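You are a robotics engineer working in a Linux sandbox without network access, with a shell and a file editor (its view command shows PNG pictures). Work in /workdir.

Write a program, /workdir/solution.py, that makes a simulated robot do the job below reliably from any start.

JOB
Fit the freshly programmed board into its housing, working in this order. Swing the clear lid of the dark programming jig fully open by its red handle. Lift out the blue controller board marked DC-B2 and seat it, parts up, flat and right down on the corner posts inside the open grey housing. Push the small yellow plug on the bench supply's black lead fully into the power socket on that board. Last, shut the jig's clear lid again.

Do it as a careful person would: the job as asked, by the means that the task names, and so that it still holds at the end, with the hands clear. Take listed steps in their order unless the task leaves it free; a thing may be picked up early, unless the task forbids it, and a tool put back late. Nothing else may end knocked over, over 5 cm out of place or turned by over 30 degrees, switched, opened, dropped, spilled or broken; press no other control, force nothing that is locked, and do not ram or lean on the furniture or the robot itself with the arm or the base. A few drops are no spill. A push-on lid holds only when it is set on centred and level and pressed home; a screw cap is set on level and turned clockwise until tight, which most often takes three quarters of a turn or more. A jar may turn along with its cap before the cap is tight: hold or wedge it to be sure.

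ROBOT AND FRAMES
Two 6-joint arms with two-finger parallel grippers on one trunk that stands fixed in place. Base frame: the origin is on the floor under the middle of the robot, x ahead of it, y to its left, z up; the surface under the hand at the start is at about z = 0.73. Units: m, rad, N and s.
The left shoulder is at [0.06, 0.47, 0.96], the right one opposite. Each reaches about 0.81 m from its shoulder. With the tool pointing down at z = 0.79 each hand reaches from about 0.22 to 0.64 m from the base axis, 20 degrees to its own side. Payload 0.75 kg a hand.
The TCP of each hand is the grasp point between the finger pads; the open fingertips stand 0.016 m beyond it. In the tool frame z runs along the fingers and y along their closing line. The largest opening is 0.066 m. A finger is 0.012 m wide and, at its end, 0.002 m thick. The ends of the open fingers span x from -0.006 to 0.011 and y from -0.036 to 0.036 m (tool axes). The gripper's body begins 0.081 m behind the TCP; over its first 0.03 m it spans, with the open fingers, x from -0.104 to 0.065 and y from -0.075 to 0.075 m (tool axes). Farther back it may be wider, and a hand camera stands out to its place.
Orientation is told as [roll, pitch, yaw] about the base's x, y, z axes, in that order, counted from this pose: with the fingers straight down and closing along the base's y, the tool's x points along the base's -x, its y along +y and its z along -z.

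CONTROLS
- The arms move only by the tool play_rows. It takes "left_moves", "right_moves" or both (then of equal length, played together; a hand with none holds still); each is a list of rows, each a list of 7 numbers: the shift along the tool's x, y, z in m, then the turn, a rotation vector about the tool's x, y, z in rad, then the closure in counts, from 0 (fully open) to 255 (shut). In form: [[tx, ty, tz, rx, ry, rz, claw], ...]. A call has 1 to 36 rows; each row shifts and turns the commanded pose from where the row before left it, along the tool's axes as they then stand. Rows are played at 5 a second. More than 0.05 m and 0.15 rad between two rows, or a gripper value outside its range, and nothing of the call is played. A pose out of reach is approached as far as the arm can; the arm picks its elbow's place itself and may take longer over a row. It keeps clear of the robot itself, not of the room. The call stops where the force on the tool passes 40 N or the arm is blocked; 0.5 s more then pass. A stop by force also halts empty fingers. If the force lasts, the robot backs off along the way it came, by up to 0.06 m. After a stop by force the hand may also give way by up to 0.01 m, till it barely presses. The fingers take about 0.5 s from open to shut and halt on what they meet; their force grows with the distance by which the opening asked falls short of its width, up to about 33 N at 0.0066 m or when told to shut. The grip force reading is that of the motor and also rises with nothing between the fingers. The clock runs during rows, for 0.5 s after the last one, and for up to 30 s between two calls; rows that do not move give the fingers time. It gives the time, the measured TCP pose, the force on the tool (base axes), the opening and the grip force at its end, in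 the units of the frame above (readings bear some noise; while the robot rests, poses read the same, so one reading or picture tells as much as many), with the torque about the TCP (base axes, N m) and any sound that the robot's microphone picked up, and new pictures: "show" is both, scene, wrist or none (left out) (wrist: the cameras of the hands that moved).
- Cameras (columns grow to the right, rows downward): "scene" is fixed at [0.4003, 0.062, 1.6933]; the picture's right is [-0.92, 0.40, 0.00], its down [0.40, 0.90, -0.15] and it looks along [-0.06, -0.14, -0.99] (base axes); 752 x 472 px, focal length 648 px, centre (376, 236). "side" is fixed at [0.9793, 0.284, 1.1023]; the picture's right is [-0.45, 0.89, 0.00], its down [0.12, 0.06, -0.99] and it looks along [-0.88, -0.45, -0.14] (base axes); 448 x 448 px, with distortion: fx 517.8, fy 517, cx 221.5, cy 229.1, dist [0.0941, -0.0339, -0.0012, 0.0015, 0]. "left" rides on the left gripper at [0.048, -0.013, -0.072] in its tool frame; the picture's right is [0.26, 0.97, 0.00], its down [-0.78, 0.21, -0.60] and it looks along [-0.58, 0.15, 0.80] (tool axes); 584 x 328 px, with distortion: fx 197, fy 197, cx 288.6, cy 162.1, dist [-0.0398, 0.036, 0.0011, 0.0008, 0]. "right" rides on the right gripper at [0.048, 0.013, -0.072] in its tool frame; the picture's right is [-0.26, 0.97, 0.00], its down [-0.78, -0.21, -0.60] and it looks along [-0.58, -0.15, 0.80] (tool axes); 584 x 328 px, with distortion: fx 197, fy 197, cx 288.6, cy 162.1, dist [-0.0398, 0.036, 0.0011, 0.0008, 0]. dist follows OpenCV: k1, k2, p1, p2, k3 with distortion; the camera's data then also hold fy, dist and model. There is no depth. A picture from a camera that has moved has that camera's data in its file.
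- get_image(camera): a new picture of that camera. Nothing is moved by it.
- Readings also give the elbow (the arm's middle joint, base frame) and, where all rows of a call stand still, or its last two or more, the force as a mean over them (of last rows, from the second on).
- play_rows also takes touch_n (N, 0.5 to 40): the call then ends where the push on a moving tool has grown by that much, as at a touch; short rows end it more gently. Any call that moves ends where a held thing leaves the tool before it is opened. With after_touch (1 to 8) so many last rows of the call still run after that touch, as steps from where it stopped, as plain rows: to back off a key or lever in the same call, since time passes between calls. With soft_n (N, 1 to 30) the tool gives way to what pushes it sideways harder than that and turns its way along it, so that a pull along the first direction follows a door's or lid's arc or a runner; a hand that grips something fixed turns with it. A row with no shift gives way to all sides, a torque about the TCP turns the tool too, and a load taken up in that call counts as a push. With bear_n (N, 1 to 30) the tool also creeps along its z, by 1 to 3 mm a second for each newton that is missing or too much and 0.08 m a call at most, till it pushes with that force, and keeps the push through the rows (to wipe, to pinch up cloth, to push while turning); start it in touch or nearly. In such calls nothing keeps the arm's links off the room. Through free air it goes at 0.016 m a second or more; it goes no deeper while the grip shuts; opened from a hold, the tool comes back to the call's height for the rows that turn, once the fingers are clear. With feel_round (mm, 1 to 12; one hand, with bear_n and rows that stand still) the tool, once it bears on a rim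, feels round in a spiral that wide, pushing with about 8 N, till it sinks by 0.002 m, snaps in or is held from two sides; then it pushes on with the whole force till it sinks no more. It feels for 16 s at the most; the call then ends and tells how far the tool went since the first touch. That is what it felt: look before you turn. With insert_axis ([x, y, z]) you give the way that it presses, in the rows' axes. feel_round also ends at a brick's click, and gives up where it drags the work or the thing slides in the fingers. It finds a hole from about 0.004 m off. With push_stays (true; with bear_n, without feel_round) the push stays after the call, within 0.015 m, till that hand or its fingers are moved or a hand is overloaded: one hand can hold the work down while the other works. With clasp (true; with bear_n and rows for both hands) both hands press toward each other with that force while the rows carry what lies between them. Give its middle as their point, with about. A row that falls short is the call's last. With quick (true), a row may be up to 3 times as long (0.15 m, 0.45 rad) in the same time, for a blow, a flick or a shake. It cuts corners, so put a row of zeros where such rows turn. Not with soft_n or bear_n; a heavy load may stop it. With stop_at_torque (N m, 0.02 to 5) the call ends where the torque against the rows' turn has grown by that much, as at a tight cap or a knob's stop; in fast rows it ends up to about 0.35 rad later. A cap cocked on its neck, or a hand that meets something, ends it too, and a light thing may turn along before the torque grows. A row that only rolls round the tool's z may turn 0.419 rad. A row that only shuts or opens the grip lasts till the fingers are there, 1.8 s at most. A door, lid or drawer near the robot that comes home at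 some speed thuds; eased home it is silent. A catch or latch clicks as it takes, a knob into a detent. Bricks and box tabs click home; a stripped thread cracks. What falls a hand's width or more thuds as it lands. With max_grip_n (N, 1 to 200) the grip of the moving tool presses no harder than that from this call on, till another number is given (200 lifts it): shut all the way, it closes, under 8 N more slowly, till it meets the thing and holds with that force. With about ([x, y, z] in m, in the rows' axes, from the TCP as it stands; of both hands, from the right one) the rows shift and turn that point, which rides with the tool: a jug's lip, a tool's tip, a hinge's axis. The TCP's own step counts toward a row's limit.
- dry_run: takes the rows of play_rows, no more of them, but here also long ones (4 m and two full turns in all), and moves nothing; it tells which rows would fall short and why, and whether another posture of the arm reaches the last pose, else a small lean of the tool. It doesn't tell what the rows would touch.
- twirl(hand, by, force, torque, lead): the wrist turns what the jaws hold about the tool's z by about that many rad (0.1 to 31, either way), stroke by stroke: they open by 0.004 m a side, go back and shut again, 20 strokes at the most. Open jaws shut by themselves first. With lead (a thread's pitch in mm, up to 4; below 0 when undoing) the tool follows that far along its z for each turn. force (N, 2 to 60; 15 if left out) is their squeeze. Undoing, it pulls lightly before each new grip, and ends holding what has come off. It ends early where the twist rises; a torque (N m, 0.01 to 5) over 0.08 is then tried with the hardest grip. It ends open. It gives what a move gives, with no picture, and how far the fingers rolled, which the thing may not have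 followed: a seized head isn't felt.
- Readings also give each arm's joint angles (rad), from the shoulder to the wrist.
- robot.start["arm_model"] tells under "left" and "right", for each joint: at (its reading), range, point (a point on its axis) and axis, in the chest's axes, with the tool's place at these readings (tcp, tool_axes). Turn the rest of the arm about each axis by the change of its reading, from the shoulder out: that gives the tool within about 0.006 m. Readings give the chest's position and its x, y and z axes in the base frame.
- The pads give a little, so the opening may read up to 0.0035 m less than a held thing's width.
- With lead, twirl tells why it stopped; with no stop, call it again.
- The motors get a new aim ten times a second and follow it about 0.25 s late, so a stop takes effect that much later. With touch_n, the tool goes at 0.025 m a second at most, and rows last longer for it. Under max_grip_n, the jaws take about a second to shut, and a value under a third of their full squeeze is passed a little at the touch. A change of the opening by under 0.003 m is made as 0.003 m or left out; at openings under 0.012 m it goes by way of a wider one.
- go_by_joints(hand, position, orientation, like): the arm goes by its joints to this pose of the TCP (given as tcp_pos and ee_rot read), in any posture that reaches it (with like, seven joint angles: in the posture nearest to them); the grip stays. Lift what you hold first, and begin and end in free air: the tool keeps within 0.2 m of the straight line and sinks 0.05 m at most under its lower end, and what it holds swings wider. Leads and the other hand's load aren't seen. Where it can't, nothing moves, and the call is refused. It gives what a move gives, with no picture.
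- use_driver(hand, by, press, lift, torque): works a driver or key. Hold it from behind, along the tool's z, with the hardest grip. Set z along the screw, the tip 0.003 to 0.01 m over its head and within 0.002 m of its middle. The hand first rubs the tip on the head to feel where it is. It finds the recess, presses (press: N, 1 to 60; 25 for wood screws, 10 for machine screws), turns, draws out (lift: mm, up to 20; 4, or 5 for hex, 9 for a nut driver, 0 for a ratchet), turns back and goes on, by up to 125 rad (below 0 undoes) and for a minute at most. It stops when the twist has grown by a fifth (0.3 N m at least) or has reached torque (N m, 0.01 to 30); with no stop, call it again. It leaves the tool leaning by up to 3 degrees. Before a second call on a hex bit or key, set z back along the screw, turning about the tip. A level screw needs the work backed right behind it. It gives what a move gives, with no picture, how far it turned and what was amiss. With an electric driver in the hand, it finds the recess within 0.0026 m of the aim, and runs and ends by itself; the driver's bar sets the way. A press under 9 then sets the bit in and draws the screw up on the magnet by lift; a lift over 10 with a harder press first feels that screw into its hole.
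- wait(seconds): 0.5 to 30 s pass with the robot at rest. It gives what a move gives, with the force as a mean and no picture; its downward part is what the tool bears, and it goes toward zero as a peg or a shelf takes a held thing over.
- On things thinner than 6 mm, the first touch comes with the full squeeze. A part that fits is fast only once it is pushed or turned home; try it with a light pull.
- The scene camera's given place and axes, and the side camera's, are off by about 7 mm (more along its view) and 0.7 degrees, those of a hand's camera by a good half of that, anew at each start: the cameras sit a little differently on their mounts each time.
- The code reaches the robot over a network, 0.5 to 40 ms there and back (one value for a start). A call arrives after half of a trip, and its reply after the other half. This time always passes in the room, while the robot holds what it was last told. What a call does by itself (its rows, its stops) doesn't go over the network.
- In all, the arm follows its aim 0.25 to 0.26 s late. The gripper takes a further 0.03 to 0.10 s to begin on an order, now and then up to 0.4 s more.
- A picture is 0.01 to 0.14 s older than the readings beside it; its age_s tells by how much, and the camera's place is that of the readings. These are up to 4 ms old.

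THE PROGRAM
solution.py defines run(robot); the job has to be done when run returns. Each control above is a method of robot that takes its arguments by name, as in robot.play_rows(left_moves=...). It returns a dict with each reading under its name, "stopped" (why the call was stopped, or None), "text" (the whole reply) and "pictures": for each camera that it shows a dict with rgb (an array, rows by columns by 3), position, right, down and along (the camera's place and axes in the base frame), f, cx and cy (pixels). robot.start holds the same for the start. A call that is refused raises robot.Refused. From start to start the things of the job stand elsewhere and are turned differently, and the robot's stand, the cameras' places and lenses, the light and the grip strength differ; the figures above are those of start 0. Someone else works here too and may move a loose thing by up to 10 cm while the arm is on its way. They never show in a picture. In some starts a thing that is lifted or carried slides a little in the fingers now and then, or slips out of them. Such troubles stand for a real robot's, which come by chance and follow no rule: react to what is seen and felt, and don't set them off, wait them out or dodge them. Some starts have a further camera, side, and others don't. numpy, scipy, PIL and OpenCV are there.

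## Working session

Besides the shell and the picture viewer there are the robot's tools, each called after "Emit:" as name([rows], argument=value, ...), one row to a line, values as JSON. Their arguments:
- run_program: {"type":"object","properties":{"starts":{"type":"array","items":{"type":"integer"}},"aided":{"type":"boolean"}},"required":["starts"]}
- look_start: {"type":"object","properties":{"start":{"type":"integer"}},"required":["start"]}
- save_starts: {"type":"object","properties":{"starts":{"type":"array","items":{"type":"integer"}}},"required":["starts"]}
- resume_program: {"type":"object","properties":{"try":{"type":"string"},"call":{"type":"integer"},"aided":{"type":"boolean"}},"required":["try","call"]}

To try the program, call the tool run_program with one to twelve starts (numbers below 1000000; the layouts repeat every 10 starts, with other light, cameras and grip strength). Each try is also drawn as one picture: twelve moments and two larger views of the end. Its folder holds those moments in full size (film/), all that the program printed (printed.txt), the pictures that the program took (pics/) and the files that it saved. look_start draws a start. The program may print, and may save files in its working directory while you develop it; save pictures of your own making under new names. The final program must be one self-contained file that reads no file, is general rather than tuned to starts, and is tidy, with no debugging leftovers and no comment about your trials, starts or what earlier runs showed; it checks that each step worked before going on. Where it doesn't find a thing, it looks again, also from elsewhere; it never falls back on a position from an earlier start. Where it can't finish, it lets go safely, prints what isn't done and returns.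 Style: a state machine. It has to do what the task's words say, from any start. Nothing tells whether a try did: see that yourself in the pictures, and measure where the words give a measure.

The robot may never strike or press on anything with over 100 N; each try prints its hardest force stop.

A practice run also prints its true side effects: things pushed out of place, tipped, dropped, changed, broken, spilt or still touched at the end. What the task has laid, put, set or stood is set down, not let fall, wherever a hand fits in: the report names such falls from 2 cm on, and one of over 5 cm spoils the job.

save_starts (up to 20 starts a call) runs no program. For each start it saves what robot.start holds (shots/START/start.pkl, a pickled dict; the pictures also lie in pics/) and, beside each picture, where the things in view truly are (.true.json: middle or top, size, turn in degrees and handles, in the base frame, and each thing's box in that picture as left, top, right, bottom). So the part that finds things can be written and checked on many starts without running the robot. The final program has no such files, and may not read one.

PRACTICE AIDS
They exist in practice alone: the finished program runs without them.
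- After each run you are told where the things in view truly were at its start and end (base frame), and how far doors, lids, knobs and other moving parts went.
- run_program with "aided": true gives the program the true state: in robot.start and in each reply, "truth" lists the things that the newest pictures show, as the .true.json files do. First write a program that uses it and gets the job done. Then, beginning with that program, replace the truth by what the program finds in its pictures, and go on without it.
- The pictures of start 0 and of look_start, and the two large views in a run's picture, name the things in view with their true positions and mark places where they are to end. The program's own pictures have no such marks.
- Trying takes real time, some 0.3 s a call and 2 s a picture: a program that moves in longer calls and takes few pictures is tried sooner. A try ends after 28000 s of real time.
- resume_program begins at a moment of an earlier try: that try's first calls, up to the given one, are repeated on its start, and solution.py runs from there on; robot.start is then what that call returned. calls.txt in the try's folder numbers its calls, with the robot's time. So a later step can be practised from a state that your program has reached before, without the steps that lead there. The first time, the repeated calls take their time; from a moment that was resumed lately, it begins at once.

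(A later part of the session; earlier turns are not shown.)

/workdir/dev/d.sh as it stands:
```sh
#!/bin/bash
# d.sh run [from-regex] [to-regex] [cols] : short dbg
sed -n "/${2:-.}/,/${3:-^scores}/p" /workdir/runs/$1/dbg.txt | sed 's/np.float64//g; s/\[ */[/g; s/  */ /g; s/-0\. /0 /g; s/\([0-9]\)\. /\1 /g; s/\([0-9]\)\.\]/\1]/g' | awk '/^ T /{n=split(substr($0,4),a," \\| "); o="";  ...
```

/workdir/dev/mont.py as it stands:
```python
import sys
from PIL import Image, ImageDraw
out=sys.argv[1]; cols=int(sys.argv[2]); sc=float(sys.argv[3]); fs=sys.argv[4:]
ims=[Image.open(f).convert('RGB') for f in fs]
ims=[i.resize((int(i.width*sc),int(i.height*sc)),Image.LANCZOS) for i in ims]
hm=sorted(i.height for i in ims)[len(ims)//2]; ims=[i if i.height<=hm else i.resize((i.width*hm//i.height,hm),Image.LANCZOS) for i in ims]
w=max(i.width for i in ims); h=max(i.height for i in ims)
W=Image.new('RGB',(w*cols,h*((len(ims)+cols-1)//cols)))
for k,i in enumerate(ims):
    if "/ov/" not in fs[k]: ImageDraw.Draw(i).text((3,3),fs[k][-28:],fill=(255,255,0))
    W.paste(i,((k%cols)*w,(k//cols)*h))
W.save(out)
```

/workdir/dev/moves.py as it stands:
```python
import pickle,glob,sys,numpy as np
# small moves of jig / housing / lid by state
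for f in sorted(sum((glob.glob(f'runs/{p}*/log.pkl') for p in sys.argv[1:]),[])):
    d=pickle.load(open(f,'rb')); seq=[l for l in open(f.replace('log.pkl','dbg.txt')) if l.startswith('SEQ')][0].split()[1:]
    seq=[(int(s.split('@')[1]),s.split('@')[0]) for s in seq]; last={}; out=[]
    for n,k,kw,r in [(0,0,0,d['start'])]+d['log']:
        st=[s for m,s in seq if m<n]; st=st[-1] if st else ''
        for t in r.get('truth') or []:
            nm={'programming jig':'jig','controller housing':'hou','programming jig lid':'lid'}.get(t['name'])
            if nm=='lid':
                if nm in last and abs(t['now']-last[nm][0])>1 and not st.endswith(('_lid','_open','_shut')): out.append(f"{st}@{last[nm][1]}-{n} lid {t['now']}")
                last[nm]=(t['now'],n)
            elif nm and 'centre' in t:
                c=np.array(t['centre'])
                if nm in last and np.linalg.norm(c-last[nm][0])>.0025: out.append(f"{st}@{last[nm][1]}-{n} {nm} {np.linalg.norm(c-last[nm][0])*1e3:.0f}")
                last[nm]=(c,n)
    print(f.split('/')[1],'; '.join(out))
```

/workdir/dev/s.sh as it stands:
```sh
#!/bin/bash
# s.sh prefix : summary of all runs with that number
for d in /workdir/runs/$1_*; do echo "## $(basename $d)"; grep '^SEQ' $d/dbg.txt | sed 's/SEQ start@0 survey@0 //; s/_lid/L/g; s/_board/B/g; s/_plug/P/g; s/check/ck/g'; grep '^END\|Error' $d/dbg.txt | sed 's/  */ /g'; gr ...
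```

Emit:
run_program(starts=[72,77,80,83,85,86], aided=true)

```text
start 72: the program ran to its end; ended at 306 s after 151 calls; force stops 0; side effects: none; picture: runs/029_start72/film.png
truly, at the start (base frame, m): programming jig lid middle [0.522, 0.072, 0.843], turned to -0.0 degrees (shut 0.0, open 95.0); controller board middle [0.52, 0.074, 0.823], turned -135.0 degrees; controller housing top [0.41, -0.085, 0.741], turned -135.0 degrees; supply lead plug middle [0.542, -0.17, 0.748], turned -1.0 degrees; controller housing middle [0.41, -0.085, 0.746], turned -135.0 degrees; housing cover middle [0.156, -0.226, 0.734], turned -135.0 degrees; programming jig power button middle [0.403, 0.074, 0.758], slid to -0.0 (shut 0.0, open 0.002); firmware dial middle [0.431, 0.114, 0.76], turned to 0.0 degrees (shut 0.0, open 90.0); memory chip middle [0.4, -0.279, 0.734], turned -138.0 degrees; memory chip middle [0.368, -0.31, 0.734], turned -135.0 degrees; memory chip middle [0.337, -0.342, 0.734], turned -132.0 degrees; jig test key middle [0.485, 0.157, 0.75], slid to -0.0 (shut 0.0, open 0.002); programming jig middle [0.527, 0.067, 0.788], turned -135.0 degrees
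truly, at the end (base frame, m): programming jig lid middle [0.522, 0.073, 0.843], turned to -0.0 degrees (shut 0.0, open 95.0); controller board middle [0.411, -0.084, 0.747], turned -136.0 degrees; controller housing top [0.411, -0.086, 0.741], turned -136.0 degrees; supply lead plug middle [0.434, -0.065, 0.772], turned -68.0 degrees; memory chip middle [0.337, -0.342, 0.734], turned -132.0 degrees; lithium cell middle [0.254, -0.428, 0.739], turned -133.0 degrees; memory chip middle [0.368, -0.31, 0.734], turned -135.0 degrees; lithium cell middle [0.286, -0.46, 0.739], turned -135.0 degrees; lithium cell middle [0.219, -0.393, 0.739], turned -131.0 degrees; memory chip middle [0.4, -0.279, 0.734], turned -138.0 degrees; chip erase key middle [0.483, -0.443, 0.762], slid to -0.0 (shut 0.0, open 0.002); charger start key middle [0.393, -0.533, 0.76], slid to -0.0 (shut 0.0, open 0.002); chip write key middle [0.508, -0.418, 0.762], slid to -0.0 (shut 0.0, open 0.002); terminal screwdriver middle [0.444, -0.345, 0.738], turned -140.0 degrees; chip socket lever middle [0.546, -0.512, 0.814], turned to 85.0 degrees (shut 0.0, open 85.0); charger storage key middle [0.358, -0.568, 0.76], slid to -0.0 (shut 0.0, open 0.002)
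truly, parts that move: programming jig lid turns from 0 (shut) to 95 (open) degrees: -0 at the start, -0 to 95 on the way, -0 at the end; programming jig power button slides from 0 (shut) to 2 (open) mm: -0 at the start, -0 to -0 on the way, -0 at the end; firmware dial turns from 0 (shut) to 90 (open) degrees: 0 at the start, 0 to 0 on the way, 0 at the end; jig test key slides from 0 (shut) to 2 (open) mm: -0 at the start, -0 to -0 on the way, -0 at the end; jig program key slides from 0 (shut) to 2 (open) mm: -0 at the start, -0 to -0 on the way, -0 at the end; chip erase key slides from 0 (shut) to 2 (open) mm: -0 at the start, -0 to -0 on the way, -0 at the end; charger start key slides from 0 (shut) to 2 (open) mm: -0 at the start, -0 to -0 on the way, -0 at the end; chip write key slides from 0 (shut) to 2 (open) mm: -0 at the start, -0 to -0 on the way, -0 at the end

start 77: the program ran to its end; ended at 340 s after 164 calls; force stops 0; side effects: none; picture: runs/029_start77/film.png
truly, at the start (base frame, m): programming jig lid middle [0.522, 0.072, 0.843], turned to -0.0 degrees (shut 0.0, open 95.0); controller board middle [0.52, 0.074, 0.823], turned -135.0 degrees; controller housing top [0.41, -0.085, 0.741], turned -135.0 degrees; supply lead plug middle [0.548, -0.312, 0.748], turned -66.0 degrees; controller housing middle [0.41, -0.085, 0.746], turned -135.0 degrees; housing cover middle [0.156, -0.226, 0.734], turned -135.0 degrees; memory chip middle [0.4, -0.279, 0.734], turned -138.0 degrees; memory chip middle [0.368, -0.31, 0.734], turned -135.0 degrees; firmware dial middle [0.431, 0.114, 0.76], turned to 0.0 degrees (shut 0.0, open 90.0); memory chip middle [0.337, -0.342, 0.734], turned -132.0 degrees
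truly, at the end (base frame, m): programming jig lid middle [0.521, 0.073, 0.843], turned to -0.0 degrees (shut 0.0, open 95.0); controller board middle [0.411, -0.081, 0.747], turned -135.0 degrees; controller housing top [0.411, -0.084, 0.741], turned -135.0 degrees; supply lead plug middle [0.434, -0.062, 0.772], turned -91.0 degrees; memory chip middle [0.337, -0.342, 0.734], turned -132.0 degrees; lithium cell middle [0.219, -0.393, 0.739], turned -131.0 degrees; memory chip middle [0.368, -0.31, 0.734], turned -135.0 degrees; lithium cell middle [0.254, -0.428, 0.739], turned -133.0 degrees; lithium cell middle [0.286, -0.46, 0.739], turned -135.0 degrees; memory chip middle [0.4, -0.279, 0.734], turned -138.0 degrees; chip erase key middle [0.483, -0.443, 0.762], slid to -0.0 (shut 0.0, open 0.002); terminal screwdriver middle [0.444, -0.345, 0.738], turned -140.0 degrees; charger start key middle [0.393, -0.533, 0.76], slid to -0.0 (shut 0.0, open 0.002); chip write key middle [0.508, -0.418, 0.762], slid to -0.0 (shut 0.0, open 0.002); housing cover middle [0.156, -0.226, 0.734], turned -135.0 degrees; charger storage key middle [0.358, -0.568, 0.76], slid to -0.0 (shut 0.0, open 0.002)
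truly, parts that move: programming jig lid turns from 0 (shut) to 95 (open) degrees: -0 at the start, -0 to 95 on the way, -0 at the end; firmware dial turns from 0 (shut) to 90 (open) degrees: 0 at the start, 0 to 0 on the way, 0 at the end; jig test key slides from 0 (shut) to 2 (open) mm: -0 at the start, -0 to -0 on the way, -0 at the end; jig program key slides from 0 (shut) to 2 (open) mm: -0 at the start, -0 to -0 on the way, -0 at the end; chip erase key slides from 0 (shut) to 2 (open) mm: -0 at the start, -0 to -0 on the way, -0 at the end; charger start key slides from 0 (shut) to 2 (open) mm: -0 at the start, -0 to -0 on the way, -0 at the end; chip write key slides from 0 (shut) to 2 (open) mm: -0 at the start, -0 to -0 on the way, -0 at the end; charger storage key slides from 0 (shut) to 2 (open) mm: -0 at the start, -0 to -0 on the way, -0 at the end

start 80: the program ran to its end; ended at 535 s after 290 calls; force stops 6, the hardest at 49 N; side effects: none; picture: runs/029_start80/film.png
truly, at the start (base frame, m): programming jig lid middle [0.487, 0.036, 0.843], turned to -0.0 degrees (shut 0.0, open 95.0); controller board middle [0.484, 0.039, 0.823], turned -135.0 degrees; controller housing top [0.375, -0.12, 0.741], turned -135.0 degrees; supply lead plug middle [0.441, -0.17, 0.748], turned -67.0 degrees; programming jig power button middle [0.367, 0.038, 0.758], slid to -0.0 (shut 0.0, open 0.002); firmware dial middle [0.396, 0.078, 0.76], turned to 0.0 degrees (shut 0.0, open 90.0); controller housing middle [0.375, -0.12, 0.746], turned -135.0 degrees; jig test key middle [0.45, 0.121, 0.75], slid to -0.0 (shut 0.0, open 0.002); programming jig middle [0.491, 0.032, 0.788], turned -135.0 degrees; jig program key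 middle [0.477, 0.148, 0.75], slid to -0.0 (shut 0.0, open 0.002); housing cover middle [0.12, -0.262, 0.734], turned -135.0 degrees; memory chip middle [0.365, -0.314, 0.734], turned -138.0 degrees; memory chip middle [0.333, -0.346, 0.734], turned -135.0 degrees; programming jig cord middle [0.537, -0.094, 0.746]; programming jig plug middle [0.558, -0.163, 0.751], turned -135.0 degrees; memory chip middle [0.301, -0.378, 0.734], turned -132.0 degrees
truly, at the end (base frame, m): programming jig lid middle [0.546, -0.023, 0.918], turned to 95.0 degrees (shut 0.0, open 95.0); controller board middle [0.387, -0.112, 0.747], turned -135.0 degrees; controller housing top [0.386, -0.11, 0.741], turned -135.0 degrees; supply lead plug middle [0.466, -0.146, 0.737], turned -21.0 degrees; memory chip middle [0.301, -0.378, 0.734], turned -132.0 degrees; memory chip middle [0.333, -0.346, 0.734], turned -135.0 degrees; memory chip middle [0.365, -0.314, 0.734], turned -138.0 degrees; terminal screwdriver middle [0.409, -0.381, 0.738], turned -140.0 degrees; lithium cell middle [0.218, -0.464, 0.739], turned -133.0 degrees; chip erase key middle [0.448, -0.479, 0.762], slid to -0.0 (shut 0.0, open 0.002); lithium cell middle [0.183, -0.428, 0.739], turned -131.0 degrees; chip write key middle [0.473, -0.453, 0.762], slid to -0.0 (shut 0.0, open 0.002); lithium cell middle [0.25, -0.496, 0.739], turned -135.0 degrees; chip socket lever middle [0.51, -0.547, 0.814], turned to 85.0 degrees (shut 0.0, open 85.0); charger start key middle [0.358, -0.569, 0.76], slid to -0.0 (shut 0.0, open 0.002); chip socket jaw middle [0.502, -0.516, 0.77], slid to 0.0034 (shut 0.0, open 0.003)
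truly, parts that move: programming jig lid turns from 0 (shut) to 95 (open) degrees: -0 at the start, -0 to 95 on the way, 95 at the end; programming jig power button slides from 0 (shut) to 2 (open) mm: -0 at the start, -0 to -0 on the way, -0 at the end; firmware dial turns from 0 (shut) to 90 (open) degrees: 0 at the start, 0 to 0 on the way, 0 at the end; jig test key slides from 0 (shut) to 2 (open) mm: -0 at the start, -0 to -0 on the way, -0 at the end; jig program key slides from 0 (shut) to 2 (open) mm: -0 at the start, -0 to -0 on the way, -0 at the end; chip erase key slides from 0 (shut) to 2 (open) mm: -0 at the start, -0 to -0 on the way, -0 at the end; chip write key slides from 0 (shut) to 2 (open) mm: -0 at the start, -0 to -0 on the way, -0 at the end; chip socket lever turns from 0 (shut) to 85 (open) degrees: 85 at the start, 85 to 85 on the way, 85 at the end
Not done: plug the supply lead in; shut the jig's lid

start 83: the program ran to its end; ended at 363 s after 187 calls; force stops 0; side effects: none; picture: runs/029_start83/film.png
truly, at the start (base frame, m): programming jig lid middle [0.452, 0.001, 0.843], turned to -0.0 degrees (shut 0.0, open 95.0); controller board middle [0.449, 0.004, 0.823], turned -135.0 degrees; controller housing top [0.339, -0.156, 0.741], turned -135.0 degrees; supply lead plug middle [0.44, -0.271, 0.748], turned -122.0 degrees; controller housing middle [0.339, -0.156, 0.746], turned -135.0 degrees; firmware dial middle [0.36, 0.043, 0.76], turned to 0.0 degrees (shut 0.0, open 90.0); programming jig power button middle [0.332, 0.003, 0.758], slid to -0.0 (shut 0.0, open 0.002); memory chip middle [0.33, -0.349, 0.734], turned -138.0 degrees; jig test key middle [0.415, 0.086, 0.75], slid to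 -0.0 (shut 0.0, open 0.002); programming jig middle [0.456, -0.004, 0.788], turned -135.0 degrees; programming jig plug middle [0.523, -0.198, 0.751], turned -135.0 degrees; memory chip middle [0.298, -0.381, 0.734], turned -135.0 degrees; jig program key middle [0.442, 0.113, 0.75], slid to -0.0 (shut 0.0, open 0.002); programming jig cord middle [0.501, -0.129, 0.746]; terminal screwdriver middle [0.373, -0.416, 0.738], turned -140.0 degrees; memory chip middle [0.266, -0.413, 0.734], turned -132.0 degrees
truly, at the end (base frame, m): programming jig lid middle [0.451, 0.001, 0.843], turned to -0.0 degrees (shut 0.0, open 95.0); controller board middle [0.342, -0.151, 0.747], turned -135.0 degrees; controller housing top [0.341, -0.153, 0.741], turned -135.0 degrees; supply lead plug middle [0.364, -0.131, 0.772], turned -154.0 degrees; memory chip middle [0.298, -0.381, 0.734], turned -135.0 degrees; memory chip middle [0.33, -0.349, 0.734], turned -138.0 degrees; memory chip middle [0.266, -0.413, 0.734], turned -132.0 degrees; terminal screwdriver middle [0.373, -0.416, 0.738], turned -140.0 degrees; chip write key middle [0.438, -0.489, 0.762], slid to -0.0 (shut 0.0, open 0.002); chip erase key middle [0.412, -0.514, 0.762], slid to -0.0 (shut 0.0, open 0.002); chip socket lever middle [0.475, -0.583, 0.814], turned to 85.0 degrees (shut 0.0, open 85.0); chip socket jaw middle [0.467, -0.552, 0.77], slid to 0.0034 (shut 0.0, open 0.003); lithium cell middle [0.183, -0.499, 0.739], turned -133.0 degrees; lithium cell middle [0.215, -0.531, 0.739], turned -135.0 degrees; charger start key middle [0.322, -0.604, 0.76], slid to -0.0 (shut 0.0, open 0.002); lithium cell middle [0.148, -0.464, 0.739], turned -131.0 degrees
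truly, parts that move: programming jig lid turns from 0 (shut) to 95 (open) degrees: -0 at the start, -0 to 95 on the way, -0 at the end; firmware dial turns from 0 (shut) to 90 (open) degrees: 0 at the start, 0 to 0 on the way, 0 at the end; programming jig power button slides from 0 (shut) to 2 (open) mm: -0 at the start, -0 to -0 on the way, -0 at the end; jig test key slides from 0 (shut) to 2 (open) mm: -0 at the start, -0 to -0 on the way, -0 at the end; jig program key slides from 0 (shut) to 2 (open) mm: -0 at the start, -0 to -0 on the way, -0 at the end; chip write key slides from 0 (shut) to 2 (open) mm: -0 at the start, -0 to -0 on the way, -0 at the end; chip erase key slides from 0 (shut) to 2 (open) mm: -0 at the start, -0 to -0 on the way, -0 at the end; chip socket lever turns from 0 (shut) to 85 (open) degrees: 85 at the start, 85 to 85 on the way, 85 at the end

start 85: the program ran to its end; ended at 454 s after 217 calls; force stops 0; side effects: none; picture: runs/029_start85/film.png
truly, at the start (base frame, m): programming jig lid middle [0.522, 0.072, 0.843], turned to -0.0 degrees (shut 0.0, open 95.0); controller board middle [0.52, 0.074, 0.823], turned -135.0 degrees; controller housing top [0.41, -0.085, 0.741], turned -135.0 degrees; supply lead plug middle [0.624, -0.174, 0.748], turned 128.0 degrees; firmware dial middle [0.431, 0.114, 0.76], turned to 0.0 degrees (shut 0.0, open 90.0); programming jig power button middle [0.403, 0.074, 0.758], slid to -0.0 (shut 0.0, open 0.002); controller housing middle [0.41, -0.085, 0.746], turned -135.0 degrees; jig test key middle [0.485, 0.157, 0.75], slid to -0.0 (shut 0.0, open 0.002); jig program key middle [0.512, 0.184, 0.75], slid to -0.0 (shut 0.0, open 0.002); programming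 jig middle [0.527, 0.067, 0.788], turned -135.0 degrees; housing cover middle [0.156, -0.226, 0.734], turned -135.0 degrees; memory chip middle [0.4, -0.279, 0.734], turned -138.0 degrees; memory chip middle [0.368, -0.31, 0.734], turned -135.0 degrees; memory chip middle [0.337, -0.342, 0.734], turned -132.0 degrees
truly, at the end (base frame, m): programming jig lid middle [0.581, 0.013, 0.918], turned to 95.0 degrees (shut 0.0, open 95.0); controller board middle [0.411, -0.085, 0.747], turned -135.0 degrees; controller housing top [0.41, -0.085, 0.741], turned -135.0 degrees; supply lead plug middle [0.637, -0.152, 0.737], turned 142.0 degrees; memory chip middle [0.337, -0.342, 0.734], turned -132.0 degrees; memory chip middle [0.368, -0.31, 0.734], turned -135.0 degrees; lithium cell middle [0.254, -0.428, 0.739], turned -133.0 degrees; lithium cell middle [0.286, -0.46, 0.739], turned -135.0 degrees; lithium cell middle [0.219, -0.393, 0.739], turned -131.0 degrees; chip erase key middle [0.483, -0.443, 0.762], slid to -0.0 (shut 0.0, open 0.002); charger start key middle [0.393, -0.533, 0.76], slid to -0.0 (shut 0.0, open 0.002); memory chip middle [0.4, -0.279, 0.734], turned -138.0 degrees; chip write key middle [0.508, -0.418, 0.762], slid to -0.0 (shut 0.0, open 0.002); chip socket lever middle [0.546, -0.512, 0.814], turned to 85.0 degrees (shut 0.0, open 85.0); terminal screwdriver middle [0.444, -0.345, 0.738], turned -140.0 degrees; charger storage key middle [0.358, -0.568, 0.76], slid to -0.0 (shut 0.0, open 0.002)
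truly, parts that move: programming jig lid turns from 0 (shut) to 95 (open) degrees: -0 at the start, -0 to 95 on the way, 95 at the end; firmware dial turns from 0 (shut) to 90 (open) degrees: 0 at the start, 0 to 0 on the way, 0 at the end; programming jig power button slides from 0 (shut) to 2 (open) mm: -0 at the start, -0 to -0 on the way, -0 at the end; jig test key slides from 0 (shut) to 2 (open) mm: -0 at the start, -0 to -0 on the way, -0 at the end; jig program key slides from 0 (shut) to 2 (open) mm: -0 at the start, -0 to -0 on the way, -0 at the end; chip erase key slides from 0 (shut) to 2 (open) mm: -0 at the start, -0 to -0 on the way, -0 at the end; charger start key slides from 0 (shut) to 2 (open) mm: -0 at the start, -0 to -0 on the way, -0 at the end; chip write key slides from 0 (shut) to 2 (open) mm: -0 at the start, -0 to -0 on the way, -0 at the end
Not done: plug the supply lead in; shut the jig's lid

start 86: the program ran to its end; ended at 319 s after 155 calls; force stops 0; side effects: none; picture: runs/029_start86/film.png
truly, at the start (base frame, m): programming jig lid middle [0.558, 0.036, 0.843], turned to -0.0 degrees (shut 0.0, open 95.0); controller board middle [0.555, 0.039, 0.823], turned -135.0 degrees; controller housing top [0.445, -0.12, 0.741], turned -135.0 degrees; supply lead plug middle [0.558, -0.238, 0.748], turned -11.0 degrees; programming jig power button middle [0.438, 0.038, 0.758], slid to -0.0 (shut 0.0, open 0.002); firmware dial middle [0.466, 0.078, 0.76], turned to 0.0 degrees (shut 0.0, open 90.0); housing cover middle [0.191, -0.262, 0.734], turned -135.0 degrees; controller housing middle [0.445, -0.12, 0.746], turned -135.0 degrees
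truly, at the end (base frame, m): programming jig lid middle [0.559, 0.037, 0.843], turned to -0.0 degrees (shut 0.0, open 95.0); controller board middle [0.446, -0.116, 0.747], turned -135.0 degrees; controller housing top [0.446, -0.119, 0.741], turned -135.0 degrees; supply lead plug middle [0.468, -0.096, 0.772], turned -67.0 degrees; memory chip middle [0.372, -0.378, 0.734], turned -132.0 degrees; lithium cell middle [0.254, -0.428, 0.739], turned -131.0 degrees; memory chip middle [0.404, -0.346, 0.734], turned -135.0 degrees; lithium cell middle [0.289, -0.464, 0.739], turned -133.0 degrees; lithium cell middle [0.321, -0.496, 0.739], turned -135.0 degrees; memory chip middle [0.436, -0.314, 0.734], turned -138.0 degrees; housing cover middle [0.191, -0.262, 0.734], turned -135.0 degrees; terminal screwdriver middle [0.48, -0.381, 0.738], turned -140.0 degrees; chip erase key middle [0.518, -0.479, 0.762], slid to -0.0 (shut 0.0, open 0.002); charger start key middle [0.429, -0.569, 0.76], slid to -0.0 (shut 0.0, open 0.002); chip write key middle [0.544, -0.453, 0.762], slid to -0.0 (shut 0.0, open 0.002); key fob middle [0.173, -0.538, 0.733], turned -120.0 degrees
truly, parts that move: programming jig lid turns from 0 (shut) to 95 (open) degrees: -0 at the start, -0 to 95 on the way, -0 at the end; programming jig power button slides from 0 (shut) to 2 (open) mm: -0 at the start, -0 to -0 on the way, -0 at the end; firmware dial turns from 0 (shut) to 90 (open) degrees: 0 at the start, 0 to 0 on the way, 0 at the end; chip erase key slides from 0 (shut) to 2 (open) mm: -0 at the start, -0 to -0 on the way, -0 at the end; charger start key slides from 0 (shut) to 2 (open) mm: -0 at the start, -0 to -0 on the way, -0 at the end; chip write key slides from 0 (shut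) to 2 (open) mm: -0 at the start, -0 to -0 on the way, -0 at the end; jig program key slides from 0 (shut) to 2 (open) mm: -0 at the start, -0 to -0 on the way, -0 at the end; jig test key slides from 0 (shut) to 2 (open) mm: -0 at the start, -0 to -0 on the way, -0 at the end
```

```bash
cd /workdir; dev/s.sh 029; python3 dev/moves.py 029; python3 dev/clear.py 029; dev/d.sh 029_start85 "== find_plug" "^END" 140 | head -60
```

```text
## 029_start72
openL@4 ck_open@38 takeB@44 seatB@58 ckB@78 findP@83 takeP@85 aimP@101 feel_socket@114 pushP@114 ckP@120 shutL@125 ck_shut@147 finish@150
END board [-1.4 -1.4 1. ] t 0 plug [-0.3 -0.3 25. ] t 0 done 4 540s
116 'snap';143 'click';

## 029_start77
openL@4 ck_open@42 takeB@48 seatB@62 ckB@88 findP@93 takeP@95 aimP@114 feel_socket@127 pushP@127 ckP@132 shutL@137 ck_shut@160 finish@163
END board [-2.1 -2.1 1. ] t 0 plug [-0.3 -0.8 25. ] t 0 done 4 609s
128 'snap';156 'click';

## 029_start80
openL@4 ck_open@42 takeB@48 seatB@64 ckB@84 findP@89 takeP@91 aimP@107 feel_socket@116 pushP@116 aimP@125 feel_socket@136 pushP@136 aimP@147 feel_socket@156 pushP@156 aimP@169 feel_socket@179 pushP@179 aimP@191 feel_socket@202 pushP@202 aimP@215 feel_socket@223 pushP@223 aimP@235 feel_socket@245 pushP@245 aimP@258 feel_socket@267 pushP@267 give_up@278 finish@287
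END board [0.7 2.1 1. ] t 0 plug [ 1.8 -77.9 -10. ] t 90 done 2 1105s
167 (right hand): 45 N ;189 (right hand): 49 N ;213 (right hand): 48 N ;233 (right hand): 47 N ;256 (right hand): 40 N ;276 (right hand): 46 N ;

## 029_start83
openL@4 ck_open@40 takeB@46 seatB@60 ckB@83 findP@88 takeP@90 aimP@107 feel_socket@117 pushP@117 aimP@126 feel_socket@135 aimP@136 feel_socket@145 pushP@145 ckP@154 shutL@159 ck_shut@183 finish@186
END board [-2.1 -0.7 1. ] t 0 plug [-0.3 0.6 25. ] t 0 done 4 822s
150 'snap';180 'click';

## 029_start85
openL@4 ck_open@40 takeB@46 seatB@64 ckB@86 findP@91 takeP@93 aimP@109 findP@112 takeP@115 findP@126 takeP@129 findP@135 findP@155 takeP@156 findP@167 takeP@170 findP@181 takeP@184 findP@198 takeP@201 give_up@212 finish@214
END board [-0.7 0.7 1. ] t 0 plug [ 82.4 -205.2 -10. ] t 90 done 2 671s

## 029_start86
openL@4 ck_open@41 takeB@47 seatB@61 ckB@83 findP@88 takeP@90 aimP@106 feel_socket@116 pushP@116 ckP@122 shutL@127 ck_shut@151 finish@154
END board [-2.1 -2.1 1. ] t 0 plug [-0.3 0.6 25. ] t 0 done 4 581s
118 'snap';148 'click';

029_start72 
029_start77 
029_start80 aim_plug@244-245 hou 3
029_start83 
029_start85 
029_start86 
029_start72 take_board l lid 20@55; seat_board l jig 19@72
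029_start77 seat_board l jig 2@79; aim_plug r lid 18@123
029_start80 seat_board l jig 4@81; give_up r lid 14@280
029_start83 seat_board l jig 9@81; push_plug r jig 18@122
029_start85 take_board l lid 18@58; seat_board l jig 15@82; take_plug r lid 14@134
029_start86 seat_board l jig 6@73
== find_plug 91 lid 95
92 l at [306.1 360.7 1073.4] miss [3.9 -0.7 -3.4] 1.3 w65.7 
 T | brd 411,-85,747 y-135 t0 | lid 95.0 | plg 624,-174,748 y128 t0
== take_plug 93 lid 95
94 r at [360.3 -93.9 832 ] miss [5.6 -1.7 2.2] 0.9 w65.7 
 T | hou 410,-85,746 y-135 t0 | jig 527,68,788 y-135 t0
 agree r [394.8 -79.1 730 ] y45.9 t0.0 twist [0.4 -0.3 2.6] shift [-15.3 9.5 1.1]
96 r at [570.8 -209.2 840.2] miss [1.6 -0.9 4.1] 0.4 w65.7 
98 r at [580.1 -155.1 824.3] miss [-1.5 -1 -0.2] 0.5 w65.7 
 choice [(69.72771700335575), 36] 0.09 1.2s
100 r grip (0.026,) w25.7 0.1
101 r at [592 -211.2 814.8] miss [2.8 -0.4 4.6] 0.9 w25.7 
102 r at [595.7 -211.1 819.6] miss [-0.9 -0.5 -0.2] 0.2 w25.7 
104 r at [600.8 -183 795.4] miss [0.7 -1 -0.4] 0.2 w25.7 
106 r at [605.9 -175.6 775.4] miss [0.6 0.1 1.1] 0.3 w25.7 
108 r at [611.9 -164 758.3] miss [-0.2 -0.5 0.4] 0.1 w25.7 
109 r grip (0,) w0.0 25.8
== aim_plug 109 lid 95
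111 r grip (0.026,) w26.0 0.1
112 r at [600.7 -196.1 820.5] miss [0.4 1.2 0.9] 0.2 w26.0 
== find_plug 112 lid 95
113 r at [308.6 -364.1 1075.9] miss [1.4 4.1 -5.9] 1.8 w26.0 
 T | plg 637,-152,737 y142 t90
== take_plug 115 lid 95
116 r at [364.7 -97 834.1] miss [1.6 0.8 0.1] 0.8 w66.0 
 agree r [394.8 -79.1 730 ] y45.9 t0.0 twist [0.3 -0.4 2.5] shift [-15.7 9.5 1.4]
118 r at [573.6 -201.5 825.7] miss [2 -4 2.1] 0.5 w66.0 
120 r at [551.1 -155.7 808.5] miss [-0.6 -0.9 -0.9] 0.5 w66.0 
 choice [(-8.981105250886028), 12] 9.08 0.5s
122 r grip (0.026,) w26.0 0.0
123 r at [592 -160.7 830.7] miss [-0.2 2.5 1.9] 1.0 w26.0 
125 r grip (0.026,) w26.0 0.0
126 r at [583.7 -158.3 902.9] miss [-1.7 0.4 0.3] 0.4 w26.0 
== find_plug 126 lid 95
127 r at [307.8 -363.7 1071.7] miss [2.2 3.7 -1.7] 2.3 w26.0 
== take_plug 129 lid 95
130 r at [361.8 -97.2 835.3] miss [4.5 0.9 -1.1] 0.8 w66.0 
 agree r [394.8 -79.1 730 ] y45.9 t0.0 twist [0.5 -0.4 2.5] shift [-15.6 9.3 1 ]
132 r at [570.6 -202.6 823.3] miss [4.8 -2.9 4.5] 1.2 w66.0 
134 r at [572.1 -132.3 819.9] miss [-0.1 -2.3 -1.4] 0.5 w66.0 
== find_plug 135 lid 95
136 r at [310.6 -363.1 1072.7] miss [-0.6 3.1 -2.7] 1.6 w66.0 
138 l at [269.1 279.8 1072.3] miss [0.9 0.2 -2.3] 0.2 w65.7 
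140 l at [419.4 249.9 1067.5] miss [0.6 0.1 2.5] 0.2 w65.7 
142 l at [270.3 79.8 1068.9] miss [-0.3 0.2 1.1] 0.4 w65.7 
144 l at [420.7 80 1068.6] miss [-0.7 0 1.4] 0.3 w65.7 
146 l at [310.5 359.9 1077.1] miss [-0.5 0.1 -7.1] 1.5 w65.7 
147 r at [268.5 -281.6 1072.8] miss [1.5 1.6 -2.8] 0.7 w66.0 
149 r at [420.4 -247.5 1063.5] miss [-0.4 -2.5 6.5] 1.0 w66.0 
151 r at [269.4 -79.9 1067.6] miss [0.6 -0.1 2.4] 0.5 w66.0 
153 r at [421.3 -78.2 1068.1] miss [-1.3 -1.8 1.9] 0.6 w66.0 
155 r at [309.9 -361.5 1073.3] miss [0.1 1.5 -3.3] 1.6 w66.0 
== find_plug 155 lid 95
== take_plug 156 lid 95
157 r at [361.3 -96.7 831.4] miss [5 0.5 2.8] 0.8 w66.0 
 agree r [394.8 -79.1 730 ] y45.9 t0.0 twist [0.3 -0.4 2.7] shift [-16 9.5 1.3]
159 r at [573 -201.3 823.5] miss [2.3 -4.3 4.3] 1.4 w66.0 
161 r at [547.9 -155.3 805.7] miss [1.6 -2.2 1.9] 0.9 w66.0 
 choice [(-8.990671116839287), 12] 8.31 0.4s
163 r grip (0.026,) w26.0 0.0
```

```bash
cd /workdir; dev/d.sh 029_start80 "== find_plug" "^END" 140 | head -120
```

```text
== find_plug 89 lid 95
90 l at [307.7 362 1071.6] miss [2.3 -2 -1.6] 1.6 w65.9 
 T | brd 375,-119,747 y-135 t0 | lid 95.0 | plg 441,-170,748 y-67 t0
== take_plug 91 lid 95
92 r at [359.3 -145.9 832.6] miss [3.3 0.3 1.6] 0.7 w65.7 
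 T | hou 375,-120,746 y-135 t0 | jig 491,33,788 y-136 t0
 agree r [389.3 -125.7 730 ] y45.8 t0.0 twist [0.4 0.8 -0.7] shift [17.4 -7.6 -0.8]
94 r at [436.6 -212.8 853.1] miss [1.6 -3.4 -2.6] 0.4 w65.7 
96 r at [412.7 -175.2 814 ] miss [-1.6 -2 0.1] 0.5 w65.7 
 choice [(76.71406153687207), 30] 0.00 0.0s
98 r grip (0.026,) w25.6 0.0
99 r at [439.8 -215.3 824.8] miss [1.6 -2 -0.9] 0.7 w25.6 
101 r at [455.9 -199.8 795.2] miss [0.7 -0.4 2.7] 0.4 w25.6 
103 r at [459.6 -188.6 778.9] miss [-1.2 -0.7 -1 ] 0.3 w25.6 
 T | plg 455,-153,737 y-37 t90
105 r at [470.5 -169.5 758.4] miss [-0.6 -0.3 0.5] 0.2 w25.6 
106 r grip (0,) w11.8 32.4
107 r at [471.4 -169.4 813.2] miss [-0.2 0.5 0.7] 0.1 w11.8 
== aim_plug 107 lid 95
 choice [80] 0.92 0.2s
108 r at [412.7 -107.1 816.8] miss [-1.1 1.4 -2.3] 0.5 w11.8 
 T | plg 396,-89,794 y-17 t90
 agree r [389.3 -125.7 743 ] y45.8 t0.0 twist [0.3 1.4 -0.1] shift [12.5 -5.3 -1.8]
 plugerr [-9.8 0.5 10.8] foot [-2.3 3.2 33.4] tilt 0/90 held [-0.2 -0.1 0 ]
110 r at [411.2 -105.8 793.6] miss [0.5 0.3 0.9] 0.3 w11.8 
 T | plg 400,-90,775 y-18 t90
 agree r [389.3 -125.7 743 ] y45.8 t0.0 twist [0.1 1.4 0 ] shift [12.6 -4.3 -1.6]
 plugerr [-9 1.4 10.8] foot [-0.1 0.9 14.3] tilt 0/90 held [-0.4 0.2 0 ]
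112 r at [412 -105.9 786.9] miss [-0.1 0.5 0.6] 0.3 w11.8 
 T | plg 400,-91,768 y-18 t90
 agree r [389.3 -125.7 743 ] y45.8 t0.0 twist [0.2 1.4 -0.2] shift [12.5 -3.9 -1.9]
 plugerr [-9 0.5 10.5] foot [-0.3 -0.5 7.1] tilt 1/90 held [-0.6 0 0 ]
114 r at [411.8 -104.3 785.9] miss [0 -0.9 -0.4] 0.4 w11.8 
115 r at [411.3 -104.9 785.5] miss [0.5 -0.3 0 ] 0.2 w11.8 
116 r at [412.1 -104.5 779.1] miss [-0.3 -0.7 -4.6] 0.4 F[0 0 -0.5] read [-5.4 -5.2 11.6] w11.5 s0.416
== feel_socket 116 lid 95
== push_plug 116 lid 95
117 r at [412.3 -104.4 779 ] miss [-0.2 -0.1 -0.9] 0.5 F[0.3 0.3 -4 ] read [1 -0.5 13.1] w11.3 s0.416
118 r at [412.3 -104.6 778.9] miss [-0.2 0.1 -0.8] 0.6 F[0.3 0.4 -6 ] read [-0.2 -1.3 15.7] w11.3 s0.416
119 r at [412.1 -104.8 778.8] miss [0 0.3 -0.7] 1.1 F[0.4 0.6 -8 ] read [0.3 -0.8 18.6] w11.3 s0.416
120 r at [412 -104.7 778.8] miss [0.1 0.2 -0.7] 1.2 F[0.5 0.9 -10 ] read [5.1 1.8 22.4] w11.3 s0.416
121 r at [411.8 -104.5 778.7] miss [0.3 0 -0.6] 1.9 F[0.7 1.1 -12 ] read [1.6 0.6 24.6] w11.3 s0.416
122 r at [411.8 -104.7 778.6] miss [0.3 0.2 -0.5] 1.7 F[1 1.3 -14 ] read [-2.9 -2.3 26.4] w11.3 s0.416
123 r at [411.7 -104.5 778.5] miss [0.4 0 -0.4] 2.2 F[1.3 1.5 -16 ] read [-3.7 -2.5 28 ] w11.3 s0.416
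125 r at [412.1 -103.8 799.2] miss [0.5 -0.4 1.2] 0.3 w11.3 
== aim_plug 125 lid 95
 choice [80] 0.04 0.0s
126 r at [413.5 -103.4 813.4] miss [-1 0 -0.5] 0.3 w11.3 
 T | brd 376,-119,747 y-135 t0 | hou 376,-119,746 y-135 t0 | plg 402,-88,795 y-17 t87
 agree r [389.3 -125.7 743 ] y45.8 t0.0 twist [0.6 1.3 0.3] shift [11.2 -4.5 -2.5]
 plugerr [-12 1.3 11.6] foot [-0.3 -0.2 34.9] tilt 1/87 held [0 -0.2 0 ]
128 r at [411.4 -103 792.6] miss [0.9 -0.4 0.3] 0.4 w11.3 
 T | plg 401,-87,774 y-16 t88
 agree r [389.3 -125.7 743 ] y45.8 t0.0 twist [0.3 1.6 0.6] shift [11.2 -4.2 -2 ]
 plugerr [-12.3 1.3 12.6] foot [-0.6 1 15.2] tilt 1/88 held [-0.1 0 0 ]
130 r at [413.2 -104.2 785.6] miss [-0.7 0.9 0.3] 0.3 w11.3 
 T | plg 403,-89,767 y-17 t87
 agree r [389.3 -125.7 743 ] y45.8 t0.0 twist [0.2 1.4 0.3] shift [10.9 -3.7 -1.8]
 plugerr [-10.9 1.8 12.4] foot [0.2 -0.5 7.9] tilt 0/87 held [0.2 0 0 ]
132 r at [412.3 -102.7 784.5] miss [0.1 -0.9 -0.6] 0.3 w11.3 
133 r at [413.4 -103.9 783.6] miss [-1 0.3 0.3] 0.3 w11.3 
134 r at [412.8 -102.6 784.5] miss [-0.4 -1 -0.6] 0.2 w11.3 
135 r at [412.1 -103.3 784.4] miss [0.3 -0.3 -0.5] 0.1 w11.3 
136 r at [412.9 -102 779.5] miss [-0.5 -1.6 -6.6] 0.7 F[0 0 -0.5] read [-6.7 -6.4 13.9] w11.2 s0.418
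== feel_socket 136 lid 95
== push_plug 136 lid 95
137 r at [413.1 -102 779.4] miss [-0.2 0 -0.9] 0.4 F[0.3 0.3 -4 ] read [-3.5 -2.8 12.5] w11.2 s0.419
138 r at [413 -102 779.4] miss [-0.1 0 -0.9] 0.6 F[0.3 0.4 -6 ] read [3.5 1.1 14.9] w11.2 s0.419
139 r at [412.9 -102 779.3] miss [0 0 -0.8] 1.1 F[0.4 0.6 -8 ] read [3.4 2.5 19.8] w11.2 s0.418
140 r at [412.7 -102.2 779.3] miss [0.2 0.2 -0.8] 1.2 F[0.5 0.7 -10 ] read [-4.6 -2.9 20.2] w11.2 s0.419
141 r at [412.7 -102.3 779.2] miss [0.2 0.3 -0.7] 1.6 F[0.8 1 -12 ] read [0.9 1.1 23.8] w11.2 s0.419
142 r at [412.7 -102.5 779.1] miss [0.2 0.5 -0.6] 1.7 F[1 1.3 -14 ] read [-7.7 -4.4 26.1] w11.2 s0.419
143 r at [412.8 -102.2 779 ] miss [0.1 0.2 -0.5] 2.1 F[1.3 1.7 -16 ] read [0.3 -1.4 32.1] w11.2 s0.419
144 r at [412.8 -102.1 779 ] miss [0.1 0.1 -0.5] 2.4 F[1.4 1.9 -18 ] read [-2.1 -3.6 32.3] w11.2 s0.420
145 r at [412.7 -101.9 778.7] miss [0.2 -0.1 -0.2] 2.9 F[1.6 2.1 -20 ] read [-1.3 -0.6 36.6] w11.2 s0.420
147 r at [411.2 -102.9 796.4] miss [1.4 0.7 3 ] 0.5 w11.2 
== aim_plug 147 lid 95
 choice [80] 0.03 0.1s
148 r at [411.8 -105.2 812.1] miss [0.5 1.3 1.2] 0.2 w11.2 
 T | brd 377,-119,747 y-135 t0 | hou 377,-118,746 y-135 t0 | plg 401,-90,793 y-15 t89
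 agree r [389.3 -125.7 743 ] y45.8 t0.0 twist [0.5 1.3 0.6] shift [10.3 -4.8 -2 ]
 plugerr [-12 0.2 12.2] foot [-2.5 -1.1 33.7] tilt 0/89 held [-0.3 -0.2 0 ]
150 r at [412.6 -103 792.7] miss [-0.4 -0.7 0.5] 0.3 w11.2 
 T | plg 403,-87,774 y-16 t89
 agree r [389.3 -125.7 743 ] y45.8 t0.0 twist [0.2 1.5 0.8] shift [10 -4.3 -1.4]
 plugerr [-11.9 1.1 12.4] foot [0.5 0.5 15 ] tilt 1/89 held [-0.5 -0.1 0 ]
152 r at [411.5 -103.2 787.1] miss [0.7 -0.3 -0.8] 0.3 w11.2 
 T | plg 402,-87,768 y-16 t88
 agree r [389.3 -125.7 743 ] y45.8 t0.0 twist [-0.1 1.6 0.9] shift [10.1 -3.4 -1.5]
 plugerr [-11.3 0.9 12.4] foot [0.4 1.4 8.8] tilt 1/88 held [-0.6 -0.1 0 ]
154 r at [413.1 -102.9 783.8] miss [-0.9 -0.5 0.4] 0.2 w11.2 
155 r at [411.9 -103.1 784.1] miss [0.3 -0.3 0.1] 0.4 w11.2 
156 r at [412.9 -101.6 779.6] miss [-0.7 -1.8 -6.4] 0.8 F[0 0 -0.5] read [-2.1 -2.8 10.9] w11.1 s0.417
== feel_socket 156 lid 95
== push_plug 156 lid 95
157 r at [412.9 -101.4 779.5] miss [0 -0.2 -0.9] 0.4 F[0.3 0.3 -4 ] read [2.9 1.5 11.6] w11.1 s0.417
158 r at [412.8 -101.6 779.4] miss [0.1 0 -0.8] 0.7 F[0.4 0.3 -6 ] read [-5.3 -2.7 14 ] w11.1 s0.418
159 r at [412.6 -101.7 779.3] miss [0.3 0.1 -0.7] 0.9 F[0.6 0.5 -8 ] read [-3.8 -0.4 17 ] w11.1 s0.418
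160 r at [412.6 -101.8 779.2] miss [0.3 0.2 -0.6] 1.0 F[0.9 0.7 -10 ] read [-5.7 -3 21.2] w11.1 s0.418
161 r at [412.6 -101.7 779.1] miss [0.3 0.1 -0.5] 1.5 F[1.2 0.9 -12 ] read [-0.8 -0.3 23.5] w11.1 s0.418
162 r at [412.5 -101.7 779.1] miss [0.4 0.1 -0.5] 1.7 F[1.5 1.1 -14 ] read [-0.6 3 26.8] w11.1 s0.418
163 r at [412.5 -101.7 779.1] miss [0.4 0.1 -0.5] 2.1 F[1.8 1.3 -16 ] read [-4.2 0.8 32 ] w11.1 s0.418
164 r at [412.5 -101.6 779.1] miss [0.4 0 -0.5] 2.8 F[2.1 1.5 -18 ] read [-6.3 -0.3 34.2] w11.1 s0.418
165 r at [412.8 -101.6 779 ] miss [0.1 0 -0.4] 2.8 F[2.5 1.6 -20 ] read [-2.1 3 37.6] w11.1 s0.418
166 r at [413 -101.6 778.9] miss [-0.1 0 -0.3] 3.3 F[2.7 1.8 -22 ] read [-2.7 3 39.4] w11.2 s0.419
 ! 167 play_rows stopped in row 2 (right hand): the force on the tool passed its limit at 45 N (the readings are from after the stop); the c
167 r at [412.9 -100.4 780.4] miss [0 -1.2 -1.8] 3.6 F[2.8 1.9 -24 ] read [6.1 3.4 0 ] w11.3 s0.419
169 r at [413.3 -103.8 799.5] miss [0.3 1.8 0.3] 0.5 w11.3 
== aim_plug 169 lid 95
 choice [80] 0.03 0.1s
170 r at [413.4 -107 813.6] miss [-1.3 3.5 -0.2] 0.6 w11.3 
171 r at [412.5 -104.4 814 ] miss [-0.4 0.9 -0.6] 0.2 w11.3 
 T | brd 379,-118,747 y-135 t0 | hou 379,-116,746 y-135 t0 | plg 403,-89,794 y-16 t89
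 agree r [389.3 -125.7 743 ] y45.8 t0.0 twist [0.6 1.2 0.6] shift [8 -5.7 -1.6]
 plugerr [-12.1 0.5 13.2] foot [-2.8 -0.8 35.5] tilt 1/89 held [0.3 -0.1 0.1]
173 r at [412.2 -104.3 793.1] miss [-0.2 0.5 0.3] 0.1 w11.2 
 T | plg 405,-87,774 y-14 t91
 agree r [389.3 -125.7 743 ] y45.8 t0.0 twist [0.1 1.4 0.4] shift [8 -5.2 -1.4]
 plugerr [-12 1.2 12.3] foot [-0.3 -0.2 14.9] tilt 1/91 held [0.2 0 0 ]
175 r at [412.4 -104.3 785.9] miss [-0.2 0.6 0.5] 0.3 w11.2 
```

```bash
cd /workdir; cat dev/ov.sh; dev/ov.sh 029_start80 3 0.62 95 97 100 102 104 109; cp view/a.png view/b.png; dev/ov.sh 029_start85 3 0.62 97 99 103 105 107 119; grep ^scores runs/029_start80/dbg.txt | cut -c1-900 | tr ' ' '\n' | awk -F: '$1>=90 && $1<=115' | tr '\n' ' '; echo;  grep ^scores runs/029_start85/dbg.txt | tr ' ' '\n' | awk -F: '$1>=90 && $1<=135' | tr '\n' ' '
```

```text
#!/bin/bash
# ov.sh run cols scale n...
r=$1; c=$2; s=$3; shift 3; f=""; for n in "$@"; do f="$f /workdir/runs/$r/ov/$(printf %03d $n).jpg"; done
[ -z "$f" ] && f=$(ls /workdir/runs/$r/ov/*.jpg)
python3 /workdir/dev/mont.py /workdir/view/a.png $c $s $f
93:0.84 95:0.93 97:0.97 100:0.97 102:0.96 104:0.45 109:0.88/0.60 111:0.84/0.61 113:0.82/0.61 
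91:0.85/0.90 95:0.85 97:0.96 99:0.93 103:0.93 105:0.93 107:0.88 117:0.85 119:0.52 121:0.41 124:0.26 131:0.84 133:0.49 135:0.15 
```

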